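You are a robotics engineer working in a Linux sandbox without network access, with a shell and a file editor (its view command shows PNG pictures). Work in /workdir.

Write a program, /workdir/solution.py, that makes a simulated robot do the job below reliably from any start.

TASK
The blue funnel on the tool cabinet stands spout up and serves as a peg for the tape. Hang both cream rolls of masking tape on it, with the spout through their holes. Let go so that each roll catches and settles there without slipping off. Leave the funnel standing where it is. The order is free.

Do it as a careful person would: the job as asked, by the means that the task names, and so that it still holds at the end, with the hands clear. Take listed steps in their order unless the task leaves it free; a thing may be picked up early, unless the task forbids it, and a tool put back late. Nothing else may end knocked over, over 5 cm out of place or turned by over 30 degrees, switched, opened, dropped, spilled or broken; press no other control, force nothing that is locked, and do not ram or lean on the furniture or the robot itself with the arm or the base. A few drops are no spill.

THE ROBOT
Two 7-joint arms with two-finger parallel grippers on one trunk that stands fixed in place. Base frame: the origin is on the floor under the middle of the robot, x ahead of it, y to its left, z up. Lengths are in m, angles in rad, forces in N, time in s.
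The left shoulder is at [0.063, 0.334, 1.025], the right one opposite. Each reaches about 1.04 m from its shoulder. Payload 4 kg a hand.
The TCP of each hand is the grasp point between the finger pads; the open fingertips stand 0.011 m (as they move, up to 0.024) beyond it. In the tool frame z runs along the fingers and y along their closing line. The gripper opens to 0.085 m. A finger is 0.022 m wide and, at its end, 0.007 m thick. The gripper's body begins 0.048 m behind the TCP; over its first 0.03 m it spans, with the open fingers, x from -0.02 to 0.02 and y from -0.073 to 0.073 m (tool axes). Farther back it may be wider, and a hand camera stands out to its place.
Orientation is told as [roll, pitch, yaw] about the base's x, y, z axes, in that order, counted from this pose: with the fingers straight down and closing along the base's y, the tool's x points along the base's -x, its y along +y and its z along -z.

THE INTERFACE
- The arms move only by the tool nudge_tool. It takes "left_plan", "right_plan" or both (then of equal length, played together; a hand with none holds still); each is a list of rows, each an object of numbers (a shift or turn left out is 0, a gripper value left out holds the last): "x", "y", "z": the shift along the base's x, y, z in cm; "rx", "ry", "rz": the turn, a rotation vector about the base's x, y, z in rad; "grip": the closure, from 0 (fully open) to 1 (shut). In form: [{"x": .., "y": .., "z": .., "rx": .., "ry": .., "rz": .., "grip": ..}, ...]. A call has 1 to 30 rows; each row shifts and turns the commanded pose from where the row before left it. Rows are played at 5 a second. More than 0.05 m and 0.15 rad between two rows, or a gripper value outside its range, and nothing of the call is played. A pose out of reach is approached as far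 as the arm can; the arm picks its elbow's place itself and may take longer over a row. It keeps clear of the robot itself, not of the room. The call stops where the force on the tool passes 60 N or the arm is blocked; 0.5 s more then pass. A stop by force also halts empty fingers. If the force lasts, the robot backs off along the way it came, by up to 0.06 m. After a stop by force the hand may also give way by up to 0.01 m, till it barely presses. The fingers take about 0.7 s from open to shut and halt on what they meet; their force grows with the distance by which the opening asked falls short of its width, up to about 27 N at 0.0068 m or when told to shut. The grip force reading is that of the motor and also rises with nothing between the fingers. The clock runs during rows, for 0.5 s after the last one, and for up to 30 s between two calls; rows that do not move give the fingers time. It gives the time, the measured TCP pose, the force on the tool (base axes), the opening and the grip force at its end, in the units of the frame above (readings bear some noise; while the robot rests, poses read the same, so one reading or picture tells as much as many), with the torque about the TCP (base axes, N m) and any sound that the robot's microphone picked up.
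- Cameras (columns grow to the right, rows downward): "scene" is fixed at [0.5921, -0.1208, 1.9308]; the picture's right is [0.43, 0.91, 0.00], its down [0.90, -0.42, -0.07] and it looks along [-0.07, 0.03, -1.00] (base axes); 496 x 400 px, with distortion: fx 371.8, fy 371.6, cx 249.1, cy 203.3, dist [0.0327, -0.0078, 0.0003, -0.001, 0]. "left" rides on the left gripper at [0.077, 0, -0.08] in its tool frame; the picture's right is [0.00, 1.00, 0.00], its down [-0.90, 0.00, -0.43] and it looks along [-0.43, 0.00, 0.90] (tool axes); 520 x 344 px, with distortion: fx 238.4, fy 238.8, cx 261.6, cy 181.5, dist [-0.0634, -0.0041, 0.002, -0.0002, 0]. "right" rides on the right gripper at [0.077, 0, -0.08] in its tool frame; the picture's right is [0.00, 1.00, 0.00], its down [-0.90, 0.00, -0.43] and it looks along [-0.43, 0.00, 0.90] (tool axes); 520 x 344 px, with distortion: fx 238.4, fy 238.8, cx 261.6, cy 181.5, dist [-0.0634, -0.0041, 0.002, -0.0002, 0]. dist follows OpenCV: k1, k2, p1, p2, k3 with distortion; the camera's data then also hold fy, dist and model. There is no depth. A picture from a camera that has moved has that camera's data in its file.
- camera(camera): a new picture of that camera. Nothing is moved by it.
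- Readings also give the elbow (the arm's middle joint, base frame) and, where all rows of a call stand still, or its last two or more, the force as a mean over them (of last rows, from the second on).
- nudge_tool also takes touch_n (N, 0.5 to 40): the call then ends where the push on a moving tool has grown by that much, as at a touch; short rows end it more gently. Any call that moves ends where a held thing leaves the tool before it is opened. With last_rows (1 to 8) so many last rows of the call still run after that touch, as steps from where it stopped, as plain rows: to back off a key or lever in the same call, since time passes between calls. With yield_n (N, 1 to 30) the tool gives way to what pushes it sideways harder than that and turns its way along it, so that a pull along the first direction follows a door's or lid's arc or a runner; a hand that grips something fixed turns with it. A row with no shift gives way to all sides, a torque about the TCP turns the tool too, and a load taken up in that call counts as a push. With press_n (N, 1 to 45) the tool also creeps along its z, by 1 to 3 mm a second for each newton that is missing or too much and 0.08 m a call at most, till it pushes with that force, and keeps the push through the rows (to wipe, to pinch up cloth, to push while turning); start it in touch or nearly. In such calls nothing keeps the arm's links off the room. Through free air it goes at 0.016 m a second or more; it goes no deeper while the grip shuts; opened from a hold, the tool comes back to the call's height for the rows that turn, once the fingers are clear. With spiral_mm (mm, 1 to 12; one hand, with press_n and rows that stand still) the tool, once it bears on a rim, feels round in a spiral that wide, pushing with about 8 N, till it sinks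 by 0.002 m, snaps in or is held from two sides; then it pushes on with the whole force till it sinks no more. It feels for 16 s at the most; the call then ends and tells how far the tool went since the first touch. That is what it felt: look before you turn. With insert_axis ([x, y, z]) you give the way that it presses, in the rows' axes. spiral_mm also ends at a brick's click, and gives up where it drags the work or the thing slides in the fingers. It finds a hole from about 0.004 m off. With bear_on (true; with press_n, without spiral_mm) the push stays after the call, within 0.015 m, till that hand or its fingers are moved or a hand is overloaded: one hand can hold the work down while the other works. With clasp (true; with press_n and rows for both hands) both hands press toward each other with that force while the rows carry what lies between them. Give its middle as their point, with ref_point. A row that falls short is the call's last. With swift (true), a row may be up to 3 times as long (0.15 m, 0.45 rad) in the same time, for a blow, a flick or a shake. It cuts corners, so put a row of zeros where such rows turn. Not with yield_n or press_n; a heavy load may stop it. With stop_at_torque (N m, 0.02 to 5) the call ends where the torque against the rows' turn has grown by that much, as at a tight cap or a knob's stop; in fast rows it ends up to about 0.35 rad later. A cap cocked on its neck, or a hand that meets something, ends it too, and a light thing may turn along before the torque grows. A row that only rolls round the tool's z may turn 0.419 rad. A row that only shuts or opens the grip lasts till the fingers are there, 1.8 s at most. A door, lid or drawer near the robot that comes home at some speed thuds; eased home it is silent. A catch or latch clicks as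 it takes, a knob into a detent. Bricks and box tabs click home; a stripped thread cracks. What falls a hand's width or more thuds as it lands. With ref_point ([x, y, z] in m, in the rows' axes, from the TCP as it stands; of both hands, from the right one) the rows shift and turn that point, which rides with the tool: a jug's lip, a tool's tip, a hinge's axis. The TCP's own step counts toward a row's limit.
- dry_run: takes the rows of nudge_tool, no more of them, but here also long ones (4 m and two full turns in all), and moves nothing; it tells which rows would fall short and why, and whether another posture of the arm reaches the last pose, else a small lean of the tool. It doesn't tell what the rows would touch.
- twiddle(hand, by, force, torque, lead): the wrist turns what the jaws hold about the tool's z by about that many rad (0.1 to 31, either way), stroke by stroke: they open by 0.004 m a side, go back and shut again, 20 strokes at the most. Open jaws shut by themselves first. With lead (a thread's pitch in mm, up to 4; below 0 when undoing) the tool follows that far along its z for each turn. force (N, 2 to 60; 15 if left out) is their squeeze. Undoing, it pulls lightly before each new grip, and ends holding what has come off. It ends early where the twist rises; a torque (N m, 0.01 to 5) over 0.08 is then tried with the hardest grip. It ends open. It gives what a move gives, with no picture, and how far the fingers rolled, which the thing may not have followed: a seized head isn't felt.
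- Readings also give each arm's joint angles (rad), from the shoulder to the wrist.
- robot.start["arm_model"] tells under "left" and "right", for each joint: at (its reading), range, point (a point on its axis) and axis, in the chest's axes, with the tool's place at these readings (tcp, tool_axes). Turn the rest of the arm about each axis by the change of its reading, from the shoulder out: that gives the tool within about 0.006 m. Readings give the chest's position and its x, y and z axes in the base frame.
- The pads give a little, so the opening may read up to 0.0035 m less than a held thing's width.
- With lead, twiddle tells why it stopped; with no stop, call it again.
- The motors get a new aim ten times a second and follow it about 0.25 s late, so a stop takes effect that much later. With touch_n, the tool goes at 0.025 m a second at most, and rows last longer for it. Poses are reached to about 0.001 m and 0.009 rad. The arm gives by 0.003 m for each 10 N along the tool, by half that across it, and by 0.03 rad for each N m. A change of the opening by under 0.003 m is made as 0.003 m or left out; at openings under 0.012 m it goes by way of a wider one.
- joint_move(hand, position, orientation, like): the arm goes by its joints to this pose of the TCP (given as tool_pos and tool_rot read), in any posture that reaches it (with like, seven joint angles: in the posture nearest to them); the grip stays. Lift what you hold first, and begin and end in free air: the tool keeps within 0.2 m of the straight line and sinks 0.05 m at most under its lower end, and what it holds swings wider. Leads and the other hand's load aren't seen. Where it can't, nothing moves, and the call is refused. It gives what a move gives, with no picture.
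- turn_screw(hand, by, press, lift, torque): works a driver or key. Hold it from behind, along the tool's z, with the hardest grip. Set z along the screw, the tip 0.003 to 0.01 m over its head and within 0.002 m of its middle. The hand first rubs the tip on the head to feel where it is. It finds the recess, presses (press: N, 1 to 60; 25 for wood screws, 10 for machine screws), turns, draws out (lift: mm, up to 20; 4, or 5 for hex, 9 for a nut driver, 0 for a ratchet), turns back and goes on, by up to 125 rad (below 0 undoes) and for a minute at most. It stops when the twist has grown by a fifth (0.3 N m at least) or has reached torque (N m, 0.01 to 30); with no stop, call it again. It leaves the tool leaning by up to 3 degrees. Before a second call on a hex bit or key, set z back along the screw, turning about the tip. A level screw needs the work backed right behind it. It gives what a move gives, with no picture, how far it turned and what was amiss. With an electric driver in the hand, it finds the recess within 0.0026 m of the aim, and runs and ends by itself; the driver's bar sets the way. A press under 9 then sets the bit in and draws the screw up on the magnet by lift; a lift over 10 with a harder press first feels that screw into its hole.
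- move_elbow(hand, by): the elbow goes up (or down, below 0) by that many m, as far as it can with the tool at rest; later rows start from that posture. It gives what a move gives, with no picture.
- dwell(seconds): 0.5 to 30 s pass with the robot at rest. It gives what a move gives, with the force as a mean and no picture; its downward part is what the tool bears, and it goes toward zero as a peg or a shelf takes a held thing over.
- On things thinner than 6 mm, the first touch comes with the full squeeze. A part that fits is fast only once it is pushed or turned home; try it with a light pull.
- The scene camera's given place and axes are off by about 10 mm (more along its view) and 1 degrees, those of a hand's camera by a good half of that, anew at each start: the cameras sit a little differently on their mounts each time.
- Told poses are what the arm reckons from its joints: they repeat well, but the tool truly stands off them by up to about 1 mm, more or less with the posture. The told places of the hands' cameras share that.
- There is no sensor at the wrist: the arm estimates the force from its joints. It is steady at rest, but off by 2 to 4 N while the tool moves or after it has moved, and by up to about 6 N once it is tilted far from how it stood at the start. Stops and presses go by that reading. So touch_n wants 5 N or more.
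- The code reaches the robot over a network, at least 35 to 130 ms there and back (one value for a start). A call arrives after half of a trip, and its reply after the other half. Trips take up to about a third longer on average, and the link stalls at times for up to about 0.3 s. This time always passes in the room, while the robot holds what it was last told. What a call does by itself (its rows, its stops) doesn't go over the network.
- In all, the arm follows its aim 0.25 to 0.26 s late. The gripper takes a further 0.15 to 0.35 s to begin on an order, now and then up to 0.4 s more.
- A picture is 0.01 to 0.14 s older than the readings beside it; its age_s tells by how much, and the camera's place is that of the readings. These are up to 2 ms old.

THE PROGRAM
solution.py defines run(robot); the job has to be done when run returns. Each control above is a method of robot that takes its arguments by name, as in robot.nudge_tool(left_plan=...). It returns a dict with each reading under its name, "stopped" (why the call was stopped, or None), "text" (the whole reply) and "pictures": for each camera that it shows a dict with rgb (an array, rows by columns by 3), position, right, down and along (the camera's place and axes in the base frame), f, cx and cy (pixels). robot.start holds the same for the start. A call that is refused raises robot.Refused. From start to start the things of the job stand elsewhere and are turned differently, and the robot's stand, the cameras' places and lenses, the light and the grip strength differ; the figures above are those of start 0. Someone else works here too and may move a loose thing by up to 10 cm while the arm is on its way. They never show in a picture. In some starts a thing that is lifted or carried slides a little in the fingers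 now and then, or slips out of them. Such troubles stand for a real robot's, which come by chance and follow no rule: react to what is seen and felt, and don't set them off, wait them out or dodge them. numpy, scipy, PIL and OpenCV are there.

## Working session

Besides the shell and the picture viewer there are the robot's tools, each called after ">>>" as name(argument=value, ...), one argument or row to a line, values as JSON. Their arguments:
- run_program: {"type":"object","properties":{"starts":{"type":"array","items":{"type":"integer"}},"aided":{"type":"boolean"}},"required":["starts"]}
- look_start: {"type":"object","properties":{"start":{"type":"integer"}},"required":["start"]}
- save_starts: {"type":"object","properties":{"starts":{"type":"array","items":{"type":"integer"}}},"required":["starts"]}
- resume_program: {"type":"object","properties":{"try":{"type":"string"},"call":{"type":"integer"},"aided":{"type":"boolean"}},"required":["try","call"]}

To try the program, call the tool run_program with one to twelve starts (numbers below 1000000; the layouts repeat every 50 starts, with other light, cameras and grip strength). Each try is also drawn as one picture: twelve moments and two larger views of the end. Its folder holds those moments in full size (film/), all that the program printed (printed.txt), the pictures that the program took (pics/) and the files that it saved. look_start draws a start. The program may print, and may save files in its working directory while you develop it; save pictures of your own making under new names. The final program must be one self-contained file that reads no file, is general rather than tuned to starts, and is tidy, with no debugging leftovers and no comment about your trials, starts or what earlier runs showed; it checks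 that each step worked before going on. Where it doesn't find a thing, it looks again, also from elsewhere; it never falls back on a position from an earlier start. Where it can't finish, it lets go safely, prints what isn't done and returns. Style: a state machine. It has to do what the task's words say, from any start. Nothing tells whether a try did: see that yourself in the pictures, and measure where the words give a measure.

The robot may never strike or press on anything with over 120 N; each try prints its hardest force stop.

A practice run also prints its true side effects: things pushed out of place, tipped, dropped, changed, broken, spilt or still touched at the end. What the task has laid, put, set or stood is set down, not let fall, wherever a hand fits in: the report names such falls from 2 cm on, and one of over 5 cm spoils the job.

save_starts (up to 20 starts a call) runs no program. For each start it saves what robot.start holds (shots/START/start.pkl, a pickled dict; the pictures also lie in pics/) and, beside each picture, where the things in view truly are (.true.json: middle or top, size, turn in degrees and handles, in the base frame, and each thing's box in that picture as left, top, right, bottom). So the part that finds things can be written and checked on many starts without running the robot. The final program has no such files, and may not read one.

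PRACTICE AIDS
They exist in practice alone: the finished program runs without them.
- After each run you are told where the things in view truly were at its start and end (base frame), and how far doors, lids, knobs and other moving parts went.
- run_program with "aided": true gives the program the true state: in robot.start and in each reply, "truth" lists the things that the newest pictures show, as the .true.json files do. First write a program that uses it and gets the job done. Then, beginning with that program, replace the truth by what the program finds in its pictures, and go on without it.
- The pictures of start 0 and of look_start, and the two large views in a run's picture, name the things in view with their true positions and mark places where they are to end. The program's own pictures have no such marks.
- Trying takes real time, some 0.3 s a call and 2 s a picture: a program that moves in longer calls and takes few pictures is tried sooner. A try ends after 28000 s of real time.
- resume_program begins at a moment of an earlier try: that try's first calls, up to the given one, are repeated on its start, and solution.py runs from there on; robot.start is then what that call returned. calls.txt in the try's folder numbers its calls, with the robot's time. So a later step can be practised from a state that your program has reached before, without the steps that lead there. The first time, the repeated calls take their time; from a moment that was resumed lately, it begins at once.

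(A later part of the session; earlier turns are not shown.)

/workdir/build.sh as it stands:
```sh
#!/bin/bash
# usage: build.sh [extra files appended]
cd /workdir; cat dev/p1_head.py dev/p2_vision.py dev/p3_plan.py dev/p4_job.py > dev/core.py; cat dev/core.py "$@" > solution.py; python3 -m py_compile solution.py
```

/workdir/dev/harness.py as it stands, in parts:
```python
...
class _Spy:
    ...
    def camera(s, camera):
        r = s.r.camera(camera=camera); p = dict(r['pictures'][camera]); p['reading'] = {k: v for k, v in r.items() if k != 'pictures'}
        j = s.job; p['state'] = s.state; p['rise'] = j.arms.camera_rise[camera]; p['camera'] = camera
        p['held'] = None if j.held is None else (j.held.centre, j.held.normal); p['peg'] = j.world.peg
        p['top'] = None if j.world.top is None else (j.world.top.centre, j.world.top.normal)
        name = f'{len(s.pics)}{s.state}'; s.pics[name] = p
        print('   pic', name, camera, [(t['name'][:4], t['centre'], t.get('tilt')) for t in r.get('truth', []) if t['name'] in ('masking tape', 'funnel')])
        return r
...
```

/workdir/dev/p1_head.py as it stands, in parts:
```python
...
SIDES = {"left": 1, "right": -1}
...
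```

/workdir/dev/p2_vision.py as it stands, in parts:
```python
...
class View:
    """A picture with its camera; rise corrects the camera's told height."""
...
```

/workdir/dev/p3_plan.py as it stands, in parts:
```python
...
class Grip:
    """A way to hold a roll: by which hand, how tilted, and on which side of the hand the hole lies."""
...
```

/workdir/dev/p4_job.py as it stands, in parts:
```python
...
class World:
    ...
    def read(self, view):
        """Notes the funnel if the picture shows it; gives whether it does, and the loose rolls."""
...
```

```bash
cd /workdir; cat dev/p3_plan.py
```

```text
# ---------------------------------------------------------------------------------- planning

def hand_axes(heading, tilt):
    """The tool's axes with the fingers pointing down and ahead, and the camera on top."""
    x = np.cos(tilt) * forward(heading) + np.sin(tilt) * UP
    z = np.sin(tilt) * forward(heading) - np.cos(tilt) * UP
    return np.stack([x, np.cross(z, x), z], axis=1)


@dataclass(frozen=True)
class Grip:
    """A way to hold a roll: by which hand, how tilted, and on which side of the hand the hole lies."""
    hand: str
    tilt: float
    side: int

    def pose(self, roll, heading):
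        """The TCP's place and axes when it holds the roll so."""
        tips_below = FINGER_REACH * np.cos(self.tilt) + FINGER_WIDTH / 2 * np.sin(self.tilt)
        offset = (-GRIP_AHEAD * forward(heading) - self.side * GRIP_ASIDE * forward(heading + np.pi / 2)
                  + (ROLL_WIDTH / 2 - GRIP_DEPTH + tips_below) * UP)
        lean = swing(UP, roll.normal)
        return roll.centre + lean @ offset, lean @ hand_axes(heading, self.tilt)


@dataclass
class Plan:
    cost: float
    roll: Roll
    grip: Grip
    pick_heading: float
    place_heading: float
    stopover: np.ndarray = None     # where to set the roll down for the other hand, if it can't be hung


def excess(value, scale):
    return (max(value, 0.0) / scale) ** 2


def hand_gap(place, axes, points):
    """The least distance between the hand and the points."""
    if not len(points):
        return np.inf
    local = ((points - place) @ axes)[:, None]
    outside = np.maximum(np.maximum(HAND_BOXES[:, 0] - local, local - HAND_BOXES[:, 1]), 0)
    return float(np.linalg.norm(outside, axis=2).min())


def roll_points(roll):
    return roll.centre + (ROLL_OUTER * spokes(24) + ROLL_WIDTH / 2 * UP) @ swing(UP, roll.normal).T


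def funnel_points(peg, loaded):
    heights = np.linspace(0.005, FUNNEL_HEIGHT, 9)
    radii = np.interp(heights, [0, CONE_HEIGHT], [FUNNEL_BASE, FUNNEL_NECK])
    if loaded:
        radii[heights < SEAT + 1.5 * ROLL_WIDTH] = ROLL_OUTER
    return np.vstack([peg + radius * spokes(16) + height * UP for radius, height in zip(radii, heights)])


class ArmShape:
    """The arm's shoulder and link lengths, to judge how easy a pose is with the elbow up."""

    def __init__(self, start, hand):
        model = start["arm_model"][hand]
        shoulder, elbow, wrist = np.array(model["point"])[[1, 3, 5]]
        self.shoulder = np.array(start["chest position"]) + shoulder @ np.array(start["chest axes"])
        self.upper, self.fore = np.linalg.norm(elbow - shoulder), np.linalg.norm(wrist - elbow)
        self.hand = np.linalg.norm(np.array(model["tcp"]) - wrist)

    def bearing(self, point):
        return float(np.arctan2(*(point - self.shoulder)[1::-1]))

    def strain(self, place, axes):
        """Zero for an easy pose, more near full stretch or a straight wrist, infinite out of reach."""
        wrist = place - self.hand * axes[:, 2] - self.shoulder
        span, out = np.linalg.norm(wrist), np.hypot(*wrist[:2])
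        spare = self.upper + self.fore - span
        if spare < 0.015 or span < 0.27:
            return np.inf
        pitch = np.arctan2(out, wrist[2]) + np.arccos(
            (span ** 2 + self.fore ** 2 - self.upper ** 2) / (2 * span * self.fore))
        ahead = at_height(wrist, 0.0) / out
        bend = angle_between(np.sin(pitch) * ahead + np.cos(pitch) * UP, axes[:, 2])
        bend_down = (np.cos(pitch) * ahead - np.sin(pitch) * UP) @ axes[:, 2]
        return (excess(0.06 - spare, 0.025) + excess(0.4 - bend, 0.15) + excess(0.15 - bend_down, 0.12)
                + excess(0.22 - out, 0.06))


class Planner:
    """Chooses the hand, the grip and the headings that keep the arm easy and the hand clear."""

    def __init__(self, shapes, world):
        self.shapes, self.world = shapes, world

    def crowding(self, place, axes, things):
        corners = place + np.array([c for box in HAND_BOXES for c in product(*box.T)]) @ axes.T
        gap = hand_gap(place, axes, things)
        if gap < 0.002 or corners[:, 2].min() < MAT + 0.003:
            return np.inf
        return excess(0.045 - gap, 0.008) + excess(0.015 - hand_gap(place, axes, self.world.rim), 0.008)

    def best_heading(self, grip, roll, things, stand_off=0.0):
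        """Cost and heading for holding the roll where it is, above that, and stand_off short of that."""
        shape, best = self.shapes[grip.hand], (np.inf, 0.0)
        for turn in sorted(TURNS, key=abs):
            heading = shape.bearing(roll.centre) + turn
            place, axes = grip.pose(roll, heading)
            above = place + (TRAVEL - roll.centre[2]) * UP
            cost = excess(abs(turn), 0.6) + max(
                shape.strain(p, axes) for p in (place, above, above - stand_off * forward(heading)))
            if cost < best[0]:
                best = min(best, (cost + self.crowding(place, axes, things), heading))
        return best

    def transfer(self, roll, stopover=None, hands=SIDES):
        """The best plan to bring the roll to the funnel, or to the stopover, with one hand."""
        world = self.world
        others = np.vstack([world.clutter] + [roll_points(r) for r in world.loose if r is not roll])
        everything = np.vstack([others, funnel_points(world.peg, world.top is not None)])
        plans = []
        for grip in (Grip(*choice) for choice in product(hands, TILTS, (1, -1))):
            if stopover is None:
                goal = Roll(world.peg + (SEAT + ROLL_WIDTH / 2 + 0.008) * UP, UP)
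                place_cost, place_heading = self.best_heading(grip, goal, others, SIGHTING)
            else:
                place_cost, place_heading = self.best_heading(grip, Roll(stopover, UP), everything)
            pick_cost, pick_heading = self.best_heading(grip, roll, everything)
            cost = pick_cost + place_cost + excess(abs(grip.tilt - 0.7), 0.15)
            plans.append(Plan(cost, roll, grip, pick_heading, place_heading, stopover))
        return min(plans, key=lambda plan: plan.cost)

    def relay(self, roll):
        """The best plan to set the roll down on the way, where the other hand can take it on."""
        world = self.world
        taken = np.vstack([world.rim, world.clutter, funnel_points(world.peg, False)]
                          + [roll_points(r) for r in world.loose if r is not roll])
        best = Plan(np.inf, roll, None, 0.0, 0.0)
        for share, nearer in product((0.3, 0.45, 0.6), (0.08, 0.0)):
            spot = at_height(roll.centre + share * (world.peg - roll.centre), MAT + ROLL_WIDTH / 2)
            spot -= nearer * unit(at_height(spot, 0.0))
            if level_distance(taken, spot).min() > ROLL_OUTER + 0.03:
                plan = self.transfer(roll, spot)
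                if plan.cost < best.cost:
                    plan.cost += self.transfer(Roll(spot, UP)).cost
                    best = min(best, plan, key=lambda p: p.cost)
        return best

    def choose(self, rolls):
        """The best plan for one of these rolls, or None."""
        for way in (self.transfer, self.relay):
            plan = min(map(way, rolls), key=lambda p: p.cost)
            if np.isfinite(plan.cost):
                return plan
        return None

    def lookout(self):
        """The grip and heading with which the funnel is easiest to look at."""
        goal = Roll(at_height(self.world.peg, TRAVEL), UP)
        grips = [Grip(hand, 0.7, 1) for hand in SIDES]
        hand = min(SIDES, key=lambda h: abs(level_distance(self.shapes[h].shoulder, goal.centre) - 0.7))
        return Grip(hand, 0.7, 1), self.shapes[hand].bearing(goal.centre)
```

```bash
cd /workdir; cat dev/p4_job.py; cat dev/harness.py; cat mont.py
```

```text
# ------------------------------------------------------------------------------------ moving

class Setback(Exception):
    """A step didn't work; the job goes on from a fresh look."""


class Arms:
    """Both arms, with their newest readings."""

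    def __init__(self, robot):
        self.robot, self.reading = robot, robot.start
        self.camera_rise = {"scene": 0.0, "left": 0.0, "right": 0.0}
        self.turned_out = False

    def pose(self, hand):
        turn = Rotation.from_euler("xyz", self.reading[hand + "_tool_rot"]).as_matrix()
        return np.array(self.reading[hand + "_tool_pos"]), turn @ np.diag([-1.0, 1.0, -1.0])

    def opening(self, hand):
        return self.reading[hand + "_gripper_width"]

    def holds(self, hand):
        """Whether the fingers squeeze something as thick as a roll's wall."""
        return 0.012 < self.opening(hand) < 0.034 and self.reading[hand + "_gripper_force"] > 5

    def look(self, camera):
        self.reading = self.robot.camera(camera=camera)
        return View(self.reading["pictures"][camera], self.camera_rise[camera])

    def play(self, rows, **options):
        try:
            self.reading = self.robot.nudge_tool(**{hand + "_plan": plan for hand, plan in rows.items()}, **options)
        except self.robot.Refused as refusal:
            raise Setback(f"a move was refused ({refusal})") from refusal

    def set_opening(self, hand, opening):
        self.play({hand: [{"grip": float(1 - opening / MAX_OPENING)}]})

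    def glide(self, goals, step=0.04, opening=None, guarded=False):
        """Moves hands straight to their (place, axes), easing in and out; tells whether they arrived."""
        for _ in range(3):
            ways = {hand: self.way_to(hand, *goal) for hand, goal in goals.items()}
            length = max(max(np.linalg.norm(w[:3]) / step, np.linalg.norm(w[3:]) / 0.13) for w in ways.values())
            count = int(np.ceil(length)) + 1
            shares = np.ones(count)
            shares[[0, -1]] = 0.5
            shares = np.append((shares / shares.sum())[:29], 0.0)
            grip = {} if opening is None else {"grip": float(1 - opening / MAX_OPENING)}
            rows = {hand: [dict(zip(("x", "y", "z", "rx", "ry", "rz"),
                                    (share * way * [100, 100, 100, 1, 1, 1]).tolist()), **grip) for share in shares]
                    for hand, way in ways.items()}
            self.play(rows, **({"touch_n": TOUCH} if guarded else {}))
            if self.reading["stopped"]:
                return False
            left_over = [self.way_to(hand, *goal) for hand, goal in goals.items()]
            if all(np.linalg.norm(w[:3]) < 0.003 and np.linalg.norm(w[3:]) < 0.03 for w in left_over):
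                return True
        return False

    def way_to(self, hand, place, axes):
        now_place, now_axes = self.pose(hand)
        return np.append(place - now_place, Rotation.from_matrix(axes @ now_axes.T).as_rotvec())

    def move(self, hand, place, axes, **options):
        if not self.glide({hand: (place, axes)}, **options):
            raise Setback(f"the {hand} hand didn't get there ({self.reading['stopped'] or 'out of reach'})")

    def rise(self, hand):
        """Straight up, until the fingertips are above the spout."""
        place, axes = self.pose(hand)
        if place[2] < TRAVEL + 0.01:
            self.glide({hand: (at_height(place, TRAVEL + 0.02), axes)}, step=0.02)

    def park(self, hands):
        """Puts these hands beside the robot, out of the other's way and out of the scene camera's."""
        rests = {hand: (np.array([0.27, 0.46 * side, 1.22]), hand_axes(0.0, 0.15)) for hand, side in SIDES.items()}
        if not self.turned_out:
            self.glide({hand: self.half_turned(hand, rests[hand][0]) for hand in SIDES})
            self.turned_out, hands = True, SIDES
        goals = {hand: rests[hand] for hand in hands if np.linalg.norm(self.way_to(hand, *rests[hand])) > 0.05}
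        if goals:
            self.glide(goals)

    def half_turned(self, hand, rest):
        """Halfway to the rest, the camera swinging outward by the way that unwinds the wrist."""
        place, axes = self.pose(hand)
        model = self.robot.start["arm_model"][hand]
        way = -np.sign(model["at"][6] * model["axis"][6][2])
        return (place + rest) / 2, Rotation.from_rotvec(way * np.pi / 2 * UP).as_matrix() @ axes

    def make_room_for(self, hand):
        self.park([other for other in SIDES if other != hand])


# ----------------------------------------------------------------------------------- the job

class World:
    """What has been seen on the cabinet."""

    def __init__(self):
        self.peg = None               # the middle of the funnel's base
        self.top = None               # the uppermost roll on the funnel
        self.hung = 0                 # how many rolls a close look has shown on the funnel
        self.counted = False          # whether that look is newer than the last mishap
        self.loose = []
        self.rim, self.clutter = np.empty((0, 3)), np.empty((0, 3))
        self.from_afar = False        # whether the places bear the scene camera's error

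    def read(self, view):
        """Notes the funnel if the picture shows it; gives whether it does, and the loose rolls."""
        rolls = find_rolls(view)
        hung = [roll for roll in rolls if is_hung(view, roll)]
        peg = at_height(hung[0].centre, MAT) if hung else find_funnel(view)
        if peg is not None:
            self.peg, self.top = peg, hung[0] if hung else None
        return peg is not None, [settled(view, roll) for roll in rolls if roll not in hung]

    def shift(self, offset):
        self.peg, self.rim, self.clutter = self.peg + offset, self.rim + offset, self.clutter + offset
        for roll in self.loose:
            roll.centre = roll.centre + offset


def settled(view, roll):
    """The roll as seen, or laid flat on the mat where the picture is too far off to tell."""
    if view.is_close(roll.centre):
        return roll
    sight = roll.centre - view.origin
    return Roll(view.origin + sight * (MAT + ROLL_WIDTH / 2 - view.origin[2]) / sight[2], UP, roll.support)


def lies_flat(roll):
    return roll.lean < 0.12 and abs(roll.centre[2] - ROLL_WIDTH / 2 - MAT) < 0.018


class State(Enum):
    SURVEY = auto()
    SEARCH = auto()
    PLAN = auto()
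    APPROACH = auto()
    ALIGN = auto()
    GRASP = auto()
    LIFT = auto()
    SIGHT = auto()
    THREAD = auto()
    RELEASE = auto()
    INSPECT = auto()
    SET_DOWN = auto()
    RECOVER = auto()
    FINISH = auto()
    END = auto()


class Job:
    """The state machine: each state is the method of its name, and returns the next state."""

    def __init__(self, robot):
        self.arms, self.world = Arms(robot), World()
        self.planner = Planner({hand: ArmShape(robot.start, hand) for hand in SIDES}, self.world)
        self.task = None              # the plan in hand
        self.held = None              # the roll in the fingers, in the tool frame
        self.picked_from = None
        self.setbacks = 0

    def run(self):
        state = State.SURVEY
        while state is not State.END:
            try:
                state = getattr(self, state.name.lower())()
            except Setback as setback:
                state = self.after(setback, state)

    def after(self, setback, state):
        print(f"{state.name.lower()}: {setback}")
        self.setbacks += 1
        if state is State.FINISH:
            return State.END
        return State.RECOVER if self.setbacks <= MAX_SETBACKS else State.FINISH

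    @property
    def hand(self):
        return self.task.grip.hand

    # Finding the things.

    def survey(self):
        """Looks the cabinet over with the scene camera."""
        world, view = self.world, self.arms.look("scene")
        _, loose = world.read(view)
        world.loose, world.from_afar = [roll for roll in loose if roll.support > 0.5][:ROLLS], True
        if world.peg is not None:
            world.rim, world.clutter = find_obstacles(view, world.peg)
            if world.loose:
                return State.PLAN
            if world.top is not None and not world.counted:
                return State.INSPECT
        return State.SEARCH

    def search(self):
        """Looks for what the scene camera doesn't show, with each hand's camera from a few places."""
        world = self.world
        for hand, (ahead, aside) in product(SIDES, ((0.48, 0.15), (0.62, 0.15), (0.55, -0.05))):
            self.arms.make_room_for(hand)
            self.arms.move(hand, np.array([ahead, aside * SIDES[hand], TRAVEL + 0.1]), hand_axes(0.0, 0.5),
                           opening=MAX_OPENING)
            view = self.arms.look(hand)
            world.loose = world.read(view)[1] or world.loose
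            if world.peg is not None and world.loose:
                world.rim, world.clutter = find_obstacles(view, world.peg)
                world.from_afar = False
                return State.PLAN
        print("Can't find", "the funnel." if world.peg is None else "a roll that is still to be hung.")
        return State.FINISH

    def plan(self):
        """Chooses the next roll, the hand and the grip."""
        loose = self.world.loose
        free = [roll for roll in loose if not any(
            level_distance(roll.centre, other.centre) < 1.8 * ROLL_OUTER and other.centre[2] > roll.centre[2]
            for other in loose)]
        self.task = self.planner.choose(free)
        if self.task is None:
            raise Setback("no hand can get at a roll")
        return State.APPROACH

    # Picking a roll up.

    def look_at_roll(self):
        """Finds the task's roll with the hand's camera; gives how far it is from where it was thought."""
        world, roll, view = self.world, self.task.roll, self.arms.look(self.hand)
        funnel_seen, rolls = world.read(view)
        others = [r for r in world.loose if r is not roll]
        rolls = [r for r in rolls if level_distance(r.centre, roll.centre) < 0.16
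                 and all(level_distance(r.centre, o.centre) > level_distance(r.centre, roll.centre) - 0.06
                         for o in others)]
        if not rolls:
            return None
        seen = min(rolls, key=lambda r: level_distance(r.centre, roll.centre))
        if lies_flat(seen):
            self.arms.camera_rise[self.hand] += MAT + ROLL_WIDTH / 2 - seen.centre[2]
            seen = Roll(at_height(seen.centre, MAT + ROLL_WIDTH / 2), UP)
        if world.from_afar and level_distance(seen.centre, roll.centre) < 0.05:
            peg = world.peg
            world.shift(at_height(seen.centre - roll.centre, 0.0))
            world.peg = peg if funnel_seen else world.peg
        world.from_afar = False
        change = np.linalg.norm(seen.centre - roll.centre) + 0.03 * angle_between(seen.normal, roll.normal)
        roll.centre, roll.normal = seen.centre, seen.normal
        return change

    def approach(self):
        """Goes high above the roll and takes a first look at it."""
        task = self.task
        self.arms.make_room_for(self.hand)
        place, axes = task.grip.pose(task.roll, task.pick_heading)
        self.arms.move(self.hand, place + (TRAVEL - task.roll.centre[2]) * UP, axes, opening=STRADDLE)
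        change = self.look_at_roll()
        if change is None:
            raise Setback("the roll isn't where it was")
        return State.PLAN if change > 0.02 else State.ALIGN

    def align(self):
        """Hovers just over the roll's wall until a look shows the roll at rest under the fingers."""
        task = self.task
        for _ in range(4):
            place, axes = task.grip.pose(task.roll, task.pick_heading)
            self.arms.move(self.hand, place + HOVER * task.roll.normal, axes, step=0.025)
            change = self.look_at_roll()
            if change is None or change > 0.02:
                break
            if change < 0.004:
                return State.GRASP
        self.arms.rise(self.hand)
        if self.look_at_roll() is None:
            raise Setback("the roll isn't where it was")
        self.count_setback("the roll has moved")
        return State.PLAN

    def grasp(self):
        """Goes down round the wall, makes sure that it is between the fingers, and shuts them."""
        task = self.task
        self.arms.move(self.hand, *task.grip.pose(task.roll, task.pick_heading), step=0.005, guarded=True)
        seen = fit_roll(self.arms.look(self.hand), task.roll)
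        if seen.support < 0.3 or np.linalg.norm(seen.centre - task.roll.centre) > 0.012:
            raise Setback("the roll's wall isn't between the fingers")
        self.arms.set_opening(self.hand, 0.0)
        if not self.arms.holds(self.hand):
            raise Setback("the fingers missed the roll")
        self.picked_from = task.roll.centre
        self.take_hold_of(task.roll)
        return State.LIFT

    def take_hold_of(self, roll):
        place, axes = self.arms.pose(self.hand)
        self.held = Roll((roll.centre - place) @ axes, roll.normal @ axes)

    def held_roll(self):
        place, axes = self.arms.pose(self.hand)
        return Roll(place + axes @ self.held.centre, axes @ self.held.normal)

    def look_at_held(self):
        """Measures anew how the roll sits in the fingers; gives the picture."""
        view, guess = self.arms.look(self.hand), self.held_roll()
        if not self.arms.holds(self.hand):
            raise Setback("the roll slipped out of the fingers")
        seen = fit_roll(view, guess)
        if seen.support < 0.45:
            axes = self.arms.pose(self.hand)[1]
            tries = [Roll(guess.centre + shift, guess.normal) for shift in np.vstack([0.012 * axes.T, -0.012 * axes.T])]
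            seen = max([seen] + [fit_roll(view, roll) for roll in tries], key=lambda roll: roll.support)
        if seen.support > 0.3:
            if angle_between(seen.normal, guess.normal) < 0.05:
                seen.normal = guess.normal
            self.take_hold_of(seen)
        return view

    def carry_to(self, centre, heading, **options):
        """Moves the held roll, level, to this place; tells whether it got there."""
        axes = hand_axes(heading, self.task.grip.tilt)
        axes = swing(axes @ self.held.normal, UP) @ axes
        arrived = self.arms.glide({self.hand: (centre - axes @ self.held.centre, axes)}, **options)
        if not self.arms.holds(self.hand):
            raise Setback("the roll slipped out of the fingers")
        return arrived

    def lift(self):
        """Raises the roll above the spout's height and checks that it came along."""
        self.look_at_held()
        place, axes = self.arms.pose(self.hand)
        self.arms.glide({self.hand: (place + (TRAVEL - self.held_roll().centre[2]) * UP, axes)}, step=0.02)
        self.look_at_held()
        self.world.loose = [roll for roll in self.world.loose if roll is not self.task.roll]
        return State.SIGHT if self.task.stopover is None else State.SET_DOWN

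    # Hanging it.

    def sight(self):
        """Stops short of the funnel, where the camera sees it past the roll."""
        world, heading = self.world, self.task.place_heading
        for short, higher in ((SIGHTING, 0.0), (SIGHTING + 0.04, 0.08)):
            self.carry_to(at_height(world.peg, TRAVEL + higher) - short * forward(heading), heading, step=0.03)
            if world.read(self.look_at_held())[0]:
                return State.THREAD
        raise Setback("the funnel isn't where it was")

    def follow_funnel(self):
        """Finds the funnel through the held roll's hole; tells whether it is there."""
        world, view = self.world, self.look_at_held()
        if world.top is None:
            found, _, support = fit_outline(view, funnel_outline, world.peg, UP, 0.008)
        else:
            found, _, support = fit_outline(view, roll_outline, world.top.centre, world.top.normal, 0.008)
        if support > 0.2:
            world.peg = at_height(found, MAT)
            if world.top is not None:
                world.top.centre = found
        cone = world.peg + 0.06 * UP + 0.01 * spokes(12)
        return view.is_blue(np.vstack([cone, cone + 0.03 * UP])).mean() > 0.4

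    def release_height(self):
        """The held roll's middle where it is let go: just clear of what will bear it."""
        top = self.world.top
        if top is None:
            return MAT + SEAT + 0.009 + ROLL_WIDTH / 2      # the inner finger needs room to open
        return max(top.centre[2] + top.half_height, MAT + SEAT + ROLL_WIDTH) + 0.003 + ROLL_WIDTH / 2

    def thread(self):
        """Centres the roll above the spout and lowers it, correcting on the way down."""
        world, heading = self.world, self.task.place_heading
        for height, options in ((TRAVEL, {"step": 0.03}), (self.release_height() + 0.025, {"step": 0.005, "guarded": True})):
            if not (self.carry_to(at_height(world.peg, height), heading, **options) and self.follow_funnel()):
                break
            if height == TRAVEL and level_distance(self.held_roll().centre, world.peg) > 0.008:
                self.carry_to(at_height(world.peg, height), heading, step=0.01)
        else:
            self.carry_to(at_height(world.peg, self.release_height()), heading, step=0.004, guarded=True)
            if self.held_roll().centre[2] < self.release_height() + 0.015:
                return State.RELEASE
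        self.arms.rise(self.hand)
        self.count_setback("the spout isn't in the roll's hole")
        return State.SIGHT

    def let_go(self):
        """Opens the fingers a little, draws them out of the roll and up."""
        self.arms.set_opening(self.hand, self.arms.opening(self.hand) + 0.007)
        self.held = None
        place, axes = self.arms.pose(self.hand)
        self.arms.glide({self.hand: (place + 0.03 * UP, axes)}, step=0.005)
        self.arms.rise(self.hand)

    def release(self):
        self.let_go()
        return State.INSPECT

    def inspect(self):
        """Looks at the funnel from near and counts its rolls by the height of the uppermost."""
        world = self.world
        grip, heading = (self.task.grip, self.task.place_heading) if self.task else self.planner.lookout()
        self.arms.make_room_for(grip.hand)
        before = world.hung
        for short in (INSPECTION, INSPECTION + 0.05):
            place, axes = grip.pose(Roll(at_height(world.peg, TRAVEL) - short * forward(heading), UP), heading)
            self.arms.move(grip.hand, place, axes, opening=MAX_OPENING)
            if world.read(self.arms.look(grip.hand))[0]:
                break
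        else:
            raise Setback("the funnel isn't where it was")
        underside = world.top.centre[2] - ROLL_WIDTH / 2 - MAT if world.top else None
        world.hung = 0 if world.top is None else 1 + int(underside > SEAT + ROLL_WIDTH / 2 + 0.002)
        world.counted = True
        if world.hung == ROLLS:
            return State.FINISH
        if world.hung > before and world.loose:
            return State.PLAN
        self.arms.park(SIDES)
        return State.SURVEY

    # Putting things right.

    def count_setback(self, reason):
        """For a setback that the state in hand deals with itself, until there are too many."""
        if self.setbacks >= MAX_SETBACKS:
            raise Setback(reason)
        print(reason)
        self.setbacks += 1

    def put_down(self, spot, heading):
        self.arms.rise(self.hand)
        self.carry_to(at_height(spot, TRAVEL), heading, step=0.03)
        self.look_at_held()
        self.carry_to(spot + 0.03 * UP, heading, step=0.02)
        self.carry_to(spot - 0.002 * UP, heading, step=0.004, guarded=True)
        self.let_go()

    def set_down(self):
        """Sets the roll down where the other hand can take it on."""
        self.put_down(self.task.stopover, self.task.place_heading)
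        self.world.loose.append(Roll(self.task.stopover, UP))
        return State.PLAN

    def clear_hands(self):
        """Puts a roll that is still held back where it lay, and takes both hands away."""
        if self.held is not None and self.arms.holds(self.hand):
            self.put_down(self.picked_from, self.task.pick_heading)
        elif self.task is not None and self.arms.holds(self.hand):
            self.let_go()
        self.held = self.task = None
        for hand in SIDES:
            self.arms.rise(hand)
        self.arms.park(SIDES)

    def recover(self):
        self.world.counted = False
        self.clear_hands()
        return State.SURVEY

    def finish(self):
        hung = self.world.hung
        print("Both rolls hang on the funnel." if hung == ROLLS
              else f"Not done: only {hung} of {ROLLS} rolls are known to hang on the funnel.")
        self.clear_hands()
        return State.END


def run(robot):
    Job(robot).run()


# ================= development harness =================
import pickle as _pickle, time as _time
_run = run
def _r(x, n=4): return None if x is None else np.round(np.array(x, float), n).tolist()
class _Spy:
    def __init__(s, robot): s.r = robot; s.start = robot.start; s.Refused = robot.Refused; s.pics = {}; s.state = ''; s.job = None
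    def nudge_tool(s, **k):
        r = s.r.nudge_tool(**k)
        for h in SIDES:
            if h + '_plan' in k:
                print(f"   t={r['time_s']} {h} rows={len(k[h+'_plan'])} p={r[h+'_tool_pos']} F={r[h+'_contact_force']} w={r[h+'_gripper_width']} gf={r[h+'_gripper_force']} q={_r(r[h+'_joint angles'],2)} elbow={_r(r[h+'_elbow'],2)} {r['stopped'] or ''} {[l for l in r['text'].splitlines() if 'sound' in l or 'thud' in l] or ''}")
        return r
    def camera(s, camera):
        r = s.r.camera(camera=camera); p = dict(r['pictures'][camera]); p['reading'] = {k: v for k, v in r.items() if k != 'pictures'}
        j = s.job; p['state'] = s.state; p['rise'] = j.arms.camera_rise[camera]; p['camera'] = camera
        p['held'] = None if j.held is None else (j.held.centre, j.held.normal); p['peg'] = j.world.peg
        p['top'] = None if j.world.top is None else (j.world.top.centre, j.world.top.normal)
        name = f'{len(s.pics)}{s.state}'; s.pics[name] = p
        print('   pic', name, camera, [(t['name'][:4], t['centre'], t.get('tilt')) for t in r.get('truth', []) if t['name'] in ('masking tape', 'funnel')])
        return r
def run(robot):
    spy = _Spy(robot); job = Job(spy); spy.job = job
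    for st in State:
        if st is State.END: continue
        def wrap(f, name):
            def g():
                spy.state = name; t0 = _time.process_time(); print(f'[{name}]')
                try: return f()
                finally:
                    w = job.world; t = job.task
                    msg = f'   cpu={_time.process_time()-t0:.1f}'
                    if name in ('survey', 'search', 'approach', 'align', 'inspect'): msg += f' loose={[(_r(r.centre,3), round(r.lean,2), round(r.support,2)) for r in w.loose]} rise={ {k: round(float(v),4) for k,v in job.arms.camera_rise.items()} }'
                    if name in ('survey', 'search', 'approach', 'sight', 'thread', 'inspect'): msg += f' peg={_r(w.peg)} top={w.top and (_r(w.top.centre), round(w.top.lean,2), round(w.top.support,2))} hung={w.hung}'
                    if name == 'plan' and t: msg += f' {t.grip} cost={t.cost:.1f} roll={_r(t.roll.centre,3)} headings={t.pick_heading:.2f},{t.place_heading:.2f} stop={_r(t.stopover)}'
                    if job.held is not None: msg += f' held={_r(job.held.centre)} {_r(job.held.normal,2)}'
                    print(msg)
            return g
        setattr(job, st.name.lower(), wrap(getattr(job, st.name.lower()), st.name.lower()))
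    if '_inject' in globals(): _inject(job, spy)
    try: job.run()
    finally: _pickle.dump(spy.pics, open('pics.pkl', 'wb'))
import sys,pickle,cv2,numpy as np
P=pickle.load(open(sys.argv[1]+'/pics.pkl','rb'))
names=sys.argv[2:] or list(P)
ims=[]
for n in names:
    im=cv2.resize(P[n]['rgb'][:,:,::-1].copy(),(520,344)); cv2.putText(im,n,(5,20),0,0.7,(0,255,255),2); ims.append(im)
while len(ims)%3: ims.append(ims[0]*0)
cv2.imwrite('m.png',np.vstack([np.hstack(ims[i:i+3]) for i in range(0,len(ims),3)]))
```

>>> run_program(
  starts=[0,2,3],
  aided=true,
)

```text
start 0: the program crashed; ended at 0 s after 1 calls; force stops 0; side effects: none; picture: runs/006_start0/film.png
truly, at the start (base frame, m): masking tape middle [0.594, -0.176, 0.972], turned 109.0 degrees; funnel middle [0.767, -0.15, 1.022], turned -149.0 degrees; masking tape middle [0.533, 0.036, 0.972], turned -68.0 degrees; top tool cabinet drawer middle [0.568, 0.0, 0.863], slid to 0.0 (shut 0.0, open 0.375)
truly, at the end (base frame, m): masking tape middle [0.594, -0.176, 0.972], turned 109.0 degrees; funnel middle [0.767, -0.15, 1.022], turned -149.0 degrees; masking tape middle [0.533, 0.036, 0.972], turned -68.0 degrees; top tool cabinet drawer middle [0.568, 0.0, 0.863], slid to 0.0 (shut 0.0, open 0.375)
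truly, parts that move: top tool cabinet drawer slides from 0 (shut) to 375 (open) mm: 0 at the start, 0 to 0 on the way, 0 at the end
[survey]
   pic 0survey scene [('mask', [0.594, -0.176, 0.972], 0), ('funn', [0.767, -0.15, 1.022], 0), ('mask', [0.533, 0.036, 0.972], 0)]
   cpu=0.5 loose=[([0.588, -0.181, 0.972], 0.0, 1.0), ([0.525, 0.034, 0.972], 0.0, 1.0)] rise={'scene': 0.0, 'left': 0.0, 'right': 0.0} peg=[0.7719, -0.1499, 0.96] top=None hung=0
[plan]
   cpu=0.4 Grip(hand='right', tilt=0.7, side=-1) cost=0.1 roll=[0.525, 0.034, 0.972] headings=0.47,0.25 stop=None
[approach]
   cpu=0.0 loose=[([0.588, -0.181, 0.972], 0.0, 1.0), ([0.525, 0.034, 0.972], 0.0, 1.0)] rise={'scene': 0.0, 'left': 0.0, 'right': 0.0} peg=[0.7719, -0.1499, 0.96] top=None hung=0
Traceback (most recent call last):
  File "solution.py", line 998, in run
    try: job.run()
         ~~~~~~~^^
  File "solution.py", line 659, in run
    state = getattr(self, state.name.lower())()
  File "solution.py", line 986, in g
    try: return f()
                ~^^
  File "solution.py", line 744, in approach
    self.arms.make_room_for(self.hand)
    ~~~~~~~~~~~~~~~~~~~~~~~^^^^^^^^^^^
  File "solution.py", line 582, in make_room_for
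    self.park([other for other in SIDES if other != hand])
    ~~~~~~~~~^^^^^^^^^^^^^^^^^^^^^^^^^^^^^^^^^^^^^^^^^^^^^
  File "solution.py", line 568, in park
    self.glide({hand: self.half_turned(hand, rests[hand][0]) for hand in SIDES})
                      ~~~~~~~~~~~~~~~~^^^^^^^^^^^^^^^^^^^^^^
  File "solution.py", line 576, in half_turned
    place, axes = self.pose(hand)
                  ~~~~~~~~~^^^^^^
  File "solution.py", line 506, in pose
    turn = Rotation.from_euler("xyz", self.reading[hand + "_tool_rot"]).as_matrix()
                                      ~~~~~~~~~~~~^^^^^^^^^^^^^^^^^^^^
KeyError: 'left_tool_rot'

start 2: the program crashed; ended at 0 s after 1 calls; force stops 0; side effects: none; picture: runs/006_start2/film.png
truly, at the start (base frame, m): masking tape middle [0.606, -0.304, 0.972], turned 76.0 degrees; funnel middle [0.782, 0.03, 1.022], turned 103.0 degrees; masking tape middle [0.552, -0.099, 0.972], turned -104.0 degrees; top tool cabinet drawer middle [0.568, -0.05, 0.863], slid to 0.0 (shut 0.0, open 0.375); left supply cupboard door middle [0.459, -0.838, 0.92], turned to 0.0 degrees (shut 0.0, open 105.0)
truly, at the end (base frame, m): masking tape middle [0.606, -0.304, 0.972], turned 76.0 degrees; funnel middle [0.782, 0.03, 1.022], turned 103.0 degrees; masking tape middle [0.552, -0.099, 0.972], turned -104.0 degrees; top tool cabinet drawer middle [0.568, -0.05, 0.863], slid to 0.0 (shut 0.0, open 0.375); left supply cupboard door middle [0.459, -0.838, 0.92], turned to 0.0 degrees (shut 0.0, open 105.0)
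truly, parts that move: top tool cabinet drawer slides from 0 (shut) to 375 (open) mm: 0 at the start, 0 to 0 on the way, 0 at the end; left supply cupboard door turns from 0 (shut) to 105 (open) degrees: 0 at the start, 0 to 0 on the way, 0 at the end
[survey]
   pic 0survey scene [('mask', [0.606, -0.304, 0.972], 0), ('funn', [0.782, 0.03, 1.022], 0), ('mask', [0.552, -0.099, 0.972], 0)]
   cpu=0.5 loose=[([0.605, -0.306, 0.972], 0.0, 0.93), ([0.553, -0.103, 0.972], 0.0, 0.89)] rise={'scene': 0.0, 'left': 0.0, 'right': 0.0} peg=[0.7832, 0.0176, 0.96] top=None hung=0
[plan]
   cpu=0.4 Grip(hand='left', tilt=0.7, side=1) cost=0.1 roll=[0.553, -0.103, 0.972] headings=-0.53,-0.41 stop=None
[approach]
   cpu=0.0 loose=[([0.605, -0.306, 0.972], 0.0, 0.93), ([0.553, -0.103, 0.972], 0.0, 0.89)] rise={'scene': 0.0, 'left': 0.0, 'right': 0.0} peg=[0.7832, 0.0176, 0.96] top=None hung=0
Traceback (most recent call last):
  File "solution.py", line 998, in run
    try: job.run()
         ~~~~~~~^^
  File "solution.py", line 659, in run
    state = getattr(self, state.name.lower())()
  File "solution.py", line 986, in g
    try: return f()
                ~^^
  File "solution.py", line 744, in approach
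    self.arms.make_room_for(self.hand)
    ~~~~~~~~~~~~~~~~~~~~~~~^^^^^^^^^^^
  File "solution.py", line 582, in make_room_for
    self.park([other for other in SIDES if other != hand])
    ~~~~~~~~~^^^^^^^^^^^^^^^^^^^^^^^^^^^^^^^^^^^^^^^^^^^^^
  File "solution.py", line 568, in park
    self.glide({hand: self.half_turned(hand, rests[hand][0]) for hand in SIDES})
                      ~~~~~~~~~~~~~~~~^^^^^^^^^^^^^^^^^^^^^^
  File "solution.py", line 576, in half_turned
    place, axes = self.pose(hand)
                  ~~~~~~~~~^^^^^^
  File "solution.py", line 506, in pose
    turn = Rotation.from_euler("xyz", self.reading[hand + "_tool_rot"]).as_matrix()
                                      ~~~~~~~~~~~~^^^^^^^^^^^^^^^^^^^^
KeyError: 'left_tool_rot'

start 3: the program crashed; ended at 0 s after 1 calls; force stops 0; side effects: none; picture: runs/006_start3/film.png
truly, at the start (base frame, m): masking tape middle [0.631, -0.104, 0.972], turned -134.0 degrees; funnel middle [0.738, 0.065, 1.022], turned -99.0 degrees; masking tape middle [0.674, 0.234, 0.972], turned 108.0 degrees; left supply cupboard door middle [0.459, -0.788, 0.92], turned to 0.0 degrees (shut 0.0, open 105.0)
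truly, at the end (base frame, m): masking tape middle [0.631, -0.104, 0.972], turned -134.0 degrees; funnel middle [0.738, 0.065, 1.022], turned -99.0 degrees; masking tape middle [0.674, 0.234, 0.972], turned 108.0 degrees; left supply cupboard door middle [0.459, -0.788, 0.92], turned to 0.0 degrees (shut 0.0, open 105.0)
truly, parts that move: left supply cupboard door turns from 0 (shut) to 105 (open) degrees: 0 at the start, 0 to 0 on the way, 0 at the end
[survey]
   pic 0survey scene [('mask', [0.631, -0.104, 0.972], 0), ('funn', [0.738, 0.065, 1.022], 0), ('mask', [0.674, 0.234, 0.972], 0)]
   cpu=0.4 loose=[([0.63, -0.114, 0.972], 0.0, 1.0), ([0.68, 0.228, 0.972], 0.0, 0.82)] rise={'scene': 0.0, 'left': 0.0, 'right': 0.0} peg=[0.7445, 0.0662, 0.96] top=None hung=0
[plan]
   cpu=0.3 Grip(hand='left', tilt=0.7, side=1) cost=0.0 roll=[0.63, -0.114, 0.972] headings=-0.67,-0.38 stop=None
[approach]
   cpu=0.0 loose=[([0.63, -0.114, 0.972], 0.0, 1.0), ([0.68, 0.228, 0.972], 0.0, 0.82)] rise={'scene': 0.0, 'left': 0.0, 'right': 0.0} peg=[0.7445, 0.0662, 0.96] top=None hung=0
Traceback (most recent call last):
  File "solution.py", line 998, in run
    try: job.run()
         ~~~~~~~^^
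  File "solution.py", line 659, in run
    state = getattr(self, state.name.lower())()
  File "solution.py", line 986, in g
    try: return f()
                ~^^
  File "solution.py", line 744, in approach
    self.arms.make_room_for(self.hand)
    ~~~~~~~~~~~~~~~~~~~~~~~^^^^^^^^^^^
  File "solution.py", line 582, in make_room_for
    self.park([other for other in SIDES if other != hand])
    ~~~~~~~~~^^^^^^^^^^^^^^^^^^^^^^^^^^^^^^^^^^^^^^^^^^^^^
  File "solution.py", line 568, in park
    self.glide({hand: self.half_turned(hand, rests[hand][0]) for hand in SIDES})
                      ~~~~~~~~~~~~~~~~^^^^^^^^^^^^^^^^^^^^^^
  File "solution.py", line 576, in half_turned
    place, axes = self.pose(hand)
                  ~~~~~~~~~^^^^^^
  File "solution.py", line 506, in pose
    turn = Rotation.from_euler("xyz", self.reading[hand + "_tool_rot"]).as_matrix()
                                      ~~~~~~~~~~~~^^^^^^^^^^^^^^^^^^^^
KeyError: 'left_tool_rot'
```

```bash
cd /workdir; python3 -c "
import pickle
P=pickle.load(open('runs/006_start0/pics.pkl','rb'))
for k,v in P.items():
    print(k, {a:(b if a not in('rgb','reading') else '') for a,b in v.items()}); print(v['reading'])
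P=pickle.load(open('runs/005_start6/pics.pkl','rb'))
for k,v in list(P.items())[:2]:
    print(k, {a:(b if a not in('rgb',) else '') for a,b in v.items()})
"
```

```text
0survey {'position': array([ 0.5921, -0.1208,  1.9308]), 'right': array([0.4254, 0.905 , 0.    ]), 'down': array([ 0.9026, -0.4242, -0.0727]), 'along': array([-0.0658,  0.0309, -0.9974]), 'f': 371.8, 'cx': 249.1, 'cy': 203.3, 'fy': 371.6, 'dist': array([ 0.0327, -0.0078,  0.0003, -0.001 ,  0.    ]), 'model': 'radial', 'age_s': 0.102, 'rgb': '', 'reading': '', 'state': 'survey', 'rise': 0.0, 'camera': 'scene', 'held': None, 'peg': None, 'top': None}
{'stopped': None, 'text': 'taken', 'taken': '', 'truth': [{'name': 'masking tape', 'centre': [0.594, -0.176, 0.972], 'size': [0.112, 0.112, 0.025], 'yaw': 109.0, 'tilt': 0, 'foot_top_z': [0.96, 0.985]}, {'name': 'funnel', 'centre': [0.767, -0.15, 1.022], 'size': [0.135, 0.115, 0.125], 'yaw': -149.0, 'tilt': 0, 'foot_top_z': [0.96, 1.085]}, {'name': 'masking tape', 'centre': [0.533, 0.036, 0.972], 'size': [0.112, 0.112, 0.025], 'yaw': -68.0, 'tilt': 0, 'foot_top_z': [0.96, 0.985]}, {'name': 'top tool cabinet drawer', 'centre': [0.568, 0.0, 0.863], 'handles': [[0.408, 0.0, 0.912]], 'moves': 'slides', 'axis': [-1.0, 0.0, 0.0], 'now': 0.0, 'shut_open': [0.0, 0.375]}]}
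h {'position': array([0.4789, 0.2293, 1.1467]), 'right': array([ 0.7606, -0.6492, -0.0023]), 'down': array([-0.6286, -0.7356, -0.2528]), 'along': array([ 0.1624,  0.1937, -0.9675]), 'f': 238.4, 'cx': 261.6, 'cy': 181.5, 'fy': 238.8, 'dist': array([-0.0634, -0.0041,  0.002 , -0.0002,  0.    ]), 'model': 'radial', 'age_s': 0.034, 'rgb': '', 'reading': {'stopped': None, 'text': 'taken', 'taken': '', 'truth': [{'name': 'masking tape', 'centre': [0.72, -0.122, 1.007], 'size': [0.112, 0.112, 0.025], 'yaw': 139.0, 'tilt': 3, 'foot_top_z': [0.99, 1.024]}, {'name': 'funnel', 'centre': [0.711, -0.126, 1.022], 'size': [0.135, 0.115, 0.125], 'yaw': -146.0, 'tilt': 0, 'foot_top_z': [0.96, 1.085]}, {'name': 'masking tape', 'centre': [0.516, 0.2, 0.972], 'size': [0.112, 0.112, 0.025], 'yaw': 58.0, 'tilt': 0, 'foot_top_z': [0.96, 0.985]}, {'name': 'top tool cabinet drawer', 'centre': [0.568, -0.05, 0.863], 'handles': [[0.408, -0.05, 0.912]], 'moves': 'slides', 'axis': [-1.0, 0.0, 0.0], 'now': 0.0, 'shut_open': [0.0, 0.375]}, {'name': 'second tool cabinet drawer', 'centre': [0.568, -0.05, 0.755], 'handles': [[0.408, -0.05, 0.804]], 'moves': 'slides', 'axis': [-1.0, 0.0, 0.0], 'now': 0.0, 'shut_open': [0.0, 0.375]}]}}
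0grip {'position': array([ 0.5719, -0.0677,  1.1061]), 'right': array([ 0.3904, -0.9207, -0.0062]), 'down': array([-0.8933, -0.3771, -0.2445]), 'along': array([ 0.2228,  0.1009, -0.9697]), 'f': 238.4, 'cx': 261.6, 'cy': 181.5, 'fy': 238.8, 'dist': array([-0.0634, -0.0041,  0.002 , -0.0002,  0.    ]), 'model': 'radial', 'age_s': 0.027, 'rgb': '', 'reading': {'stopped': None, 'text': 'taken', 'taken': '', 'truth': [{'name': 'masking tape', 'centre': [0.59, -0.11, 0.973], 'size': [0.112, 0.112, 0.025], 'yaw': 145.0, 'tilt': 0, 'foot_top_z': [0.96, 0.986]}, {'name': 'funnel', 'centre': [0.711, -0.126, 1.022], 'size': [0.135, 0.115, 0.125], 'yaw': -146.0, 'tilt': 0, 'foot_top_z': [0.96, 1.085]}, {'name': 'masking tape', 'centre': [0.516, 0.2, 0.972], 'size': [0.112, 0.112, 0.025], 'yaw': 58.0, 'tilt': 0, 'foot_top_z': [0.96, 0.985]}, {'name': 'top tool cabinet drawer', 'centre': [0.568, -0.05, 0.863], 'handles': [[0.408, -0.05, 0.912]], 'moves': 'slides', 'axis': [-1.0, 0.0, 0.0], 'now': 0.0, 'shut_open': [0.0, 0.375]}, {'name': 'second tool cabinet drawer', 'centre': [0.568, -0.05, 0.755], 'handles': [[0.408, -0.05, 0.804]], 'moves': 'slides', 'axis': [-1.0, 0.0, 0.0], 'now': 0.0, 'shut_open': [0.0, 0.375]}, {'name': 'tape measure', 'centre': [0.829, -0.121, 0.993], 'size': [0.072, 0.032, 0.067], 'yaw': -90.0, 'tilt': 1, 'foot_top_z': [0.96, 1.027]}, {'name': 'third tool cabinet drawer', 'centre': [0.568, -0.05, 0.647], 'handles': [[0.408, -0.05, 0.695]], 'moves': 'slides', 'axis': [-1.0, 0.0, 0.0], 'now': 0.0, 'shut_open': [0.0, 0.375]}]}}
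```

```bash
cd /workdir; python3 - <<'E'
import re
p='dev/p4_job.py'; s=open(p).read()
s=s.replace('''        self.reading = self.robot.camera(camera=camera)
        return View(self.reading["pictures"][camera], self.camera_rise[camera])''','''        return View(self.robot.camera(camera=camera)["pictures"][camera], self.camera_rise[camera])''')
open(p,'w').write(s)
p='dev/p3_plan.py'; s=open(p).read()
s=s.replace('''        grips = [Grip(hand, 0.7, 1) for hand in SIDES]
''','')
open(p,'w').write(s)
p='dev/harness.py'; s=open(p).read()
s=s.replace('''if 'sound' in l or 'thud' in l] or ''}")''','''if 'sound' in l or 'thud' in l] or ''} {list(r.get('pictures') or [])or ''}")''')
s=s.replace("p['reading'] = {k: v for k, v in r.items() if k != 'pictures'}","p['truth'] = r.get('truth'); p['reading'] = {k: v for k, v in s.job.arms.reading.items() if k not in ('pictures', 'arm_model')}")
open(p,'w').write(s)
E
./build.sh dev/harness.py
```

```text
(no output)
```

>>> run_program(
  starts=[0],
  aided=true,
)

```text
start 0: the program ran to its end; ended at 72 s after 48 calls; force stops 0; side effects: none; picture: runs/007_start0/film.png
truly, at the start (base frame, m): masking tape middle [0.594, -0.176, 0.972], turned 109.0 degrees; funnel middle [0.767, -0.15, 1.022], turned -149.0 degrees; masking tape middle [0.533, 0.036, 0.972], turned -68.0 degrees; top tool cabinet drawer middle [0.568, 0.0, 0.863], slid to 0.0 (shut 0.0, open 0.375)
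truly, at the end (base frame, m): masking tape middle [0.779, -0.147, 1.032], turned 126.0 degrees; funnel middle [0.769, -0.153, 1.022], turned -148.0 degrees; masking tape middle [0.779, -0.15, 1.007], turned -75.0 degrees
truly, parts that move: top tool cabinet drawer slides from 0 (shut) to 375 (open) mm: 0 at the start, 0 to 0 on the way, 0 at the end; second tool cabinet drawer slides from 0 (shut) to 375 (open) mm: 0 at the start, 0 to 0 on the way, 0 at the end; third tool cabinet drawer slides from 0 (shut) to 375 (open) mm: 0 at the start, 0 to 0 on the way, 0 at the end
53.2 right rows=4 p=[0.5856, -0.1516, 1.1388] F=[0.8, -0.5, -1.8] w=0.0189 gf=26.7 q=[0.03, 0.14, -0.39, 1.65, 0.22, 0.68, -0.26] elbow=[0.12, -0.33, 1.44]   
   pic 15sight right [('mask', [0.606, -0.193, 1.115], 0), ('funn', [0.77, -0.152, 1.022], 0), ('mask', [0.78, -0.15, 1.007], 4)]
   cpu=0.4 peg=[0.7851, -0.1452, 0.96] top=([0.7851, -0.1452, 1.0086], 0.07, 0.88) hung=1 held=[-0.0039, 0.0446, 0.0277] [0.64, -0.0, -0.77]
[thread]
   t=56.0 right rows=9 p=[0.7604, -0.1065, 1.1382] F=[-1.2, -0.3, -1.2] w=0.0189 gf=26.3 q=[0.17, 0.58, -0.32, 1.03, 0.33, 0.87, -0.26] elbow=[0.29, -0.3, 1.38]   
   pic 16thread right [('mask', [0.781, -0.148, 1.115], 0), ('funn', [0.77, -0.152, 1.022], 0), ('mask', [0.78, -0.15, 1.007], 4)]
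   t=59.1 right rows=12 p=[0.7595, -0.1078, 1.0887] F=[-0.2, -0.2, -0.7] w=0.0189 gf=27.0 q=[0.16, 0.59, -0.3, 1.16, 0.35, 0.74, -0.28] elbow=[0.29, -0.3, 1.38]   
   pic 17thread right [('mask', [0.78, -0.15, 1.065], 0), ('funn', [0.77, -0.152, 1.022], 0), ('mask', [0.78, -0.15, 1.007], 4)]
   t=61.6 right rows=9 p=[0.7585, -0.1071, 1.0651] F=[-0.1, -0.9, -0.3] w=0.0189 gf=26.6 q=[0.17, 0.6, -0.29, 1.22, 0.36, 0.67, -0.3] elbow=[0.29, -0.3, 1.37]   
   cpu=0.2 peg=[0.7843, -0.1467, 0.96] top=([0.7843, -0.1467, 1.0086], 0.07, 0.88) hung=1 held=[-0.0042, 0.0447, 0.0278] [0.64, -0.0, -0.77]
[release]
   t=62.7 right rows=1 p=[0.7587, -0.1071, 1.0651] F=[-0.3, -1.2, 0.6] w=0.0259 gf=0.1 q=[0.17, 0.6, -0.29, 1.22, 0.36, 0.67, -0.3] elbow=[0.29, -0.3, 1.37]   
   t=65.1 right rows=9 p=[0.7581, -0.1064, 1.0953] F=[-1.0, -0.8, -1.2] w=0.0263 gf=0.2 q=[0.17, 0.59, -0.3, 1.15, 0.34, 0.75, -0.27] elbow=[0.29, -0.3, 1.38]   
   t=66.4 right rows=4 p=[0.7583, -0.1069, 1.1351] F=[0.4, 0.4, -0.6] w=0.0263 gf=0.1 q=[0.17, 0.58, -0.31, 1.04, 0.32, 0.87, -0.24] elbow=[0.29, -0.3, 1.38]   
   cpu=0.0
[inspect]
   t=68.0 right rows=5 p=[0.6683, -0.129, 1.1373] F=[0.4, 0.6, -0.8] w=0.0851 gf=0.0 q=[0.1, 0.34, -0.36, 1.41, 0.32, 0.73, -0.31] elbow=[0.2, -0.32, 1.42]   
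   pic 18inspect right [('mask', [0.779, -0.147, 1.032], 4), ('funn', [0.769, -0.153, 1.022], 0), ('mask', [0.779, -0.15, 1.007], 4)]
   cpu=0.3 loose=[] rise={'scene': 0.0, 'left': 0.0, 'right': 0.0058} peg=[0.7859, -0.1438, 0.96] top=([0.7859, -0.1438, 1.0311], 0.07, 0.74) hung=2
[finish]
Both rolls hang on the funnel.
   t=72.1 right rows=16 p=[0.2711, -0.4589, 1.2199] F=[0.9, 0.2, -0.4] w=0.0851 gf=0.0 q=[-0.42, -0.22, 0.16, 1.5, -0.05, 1.74, 0.58] elbow=[-0.03, -0.3, 1.44]   
   cpu=0.0
```

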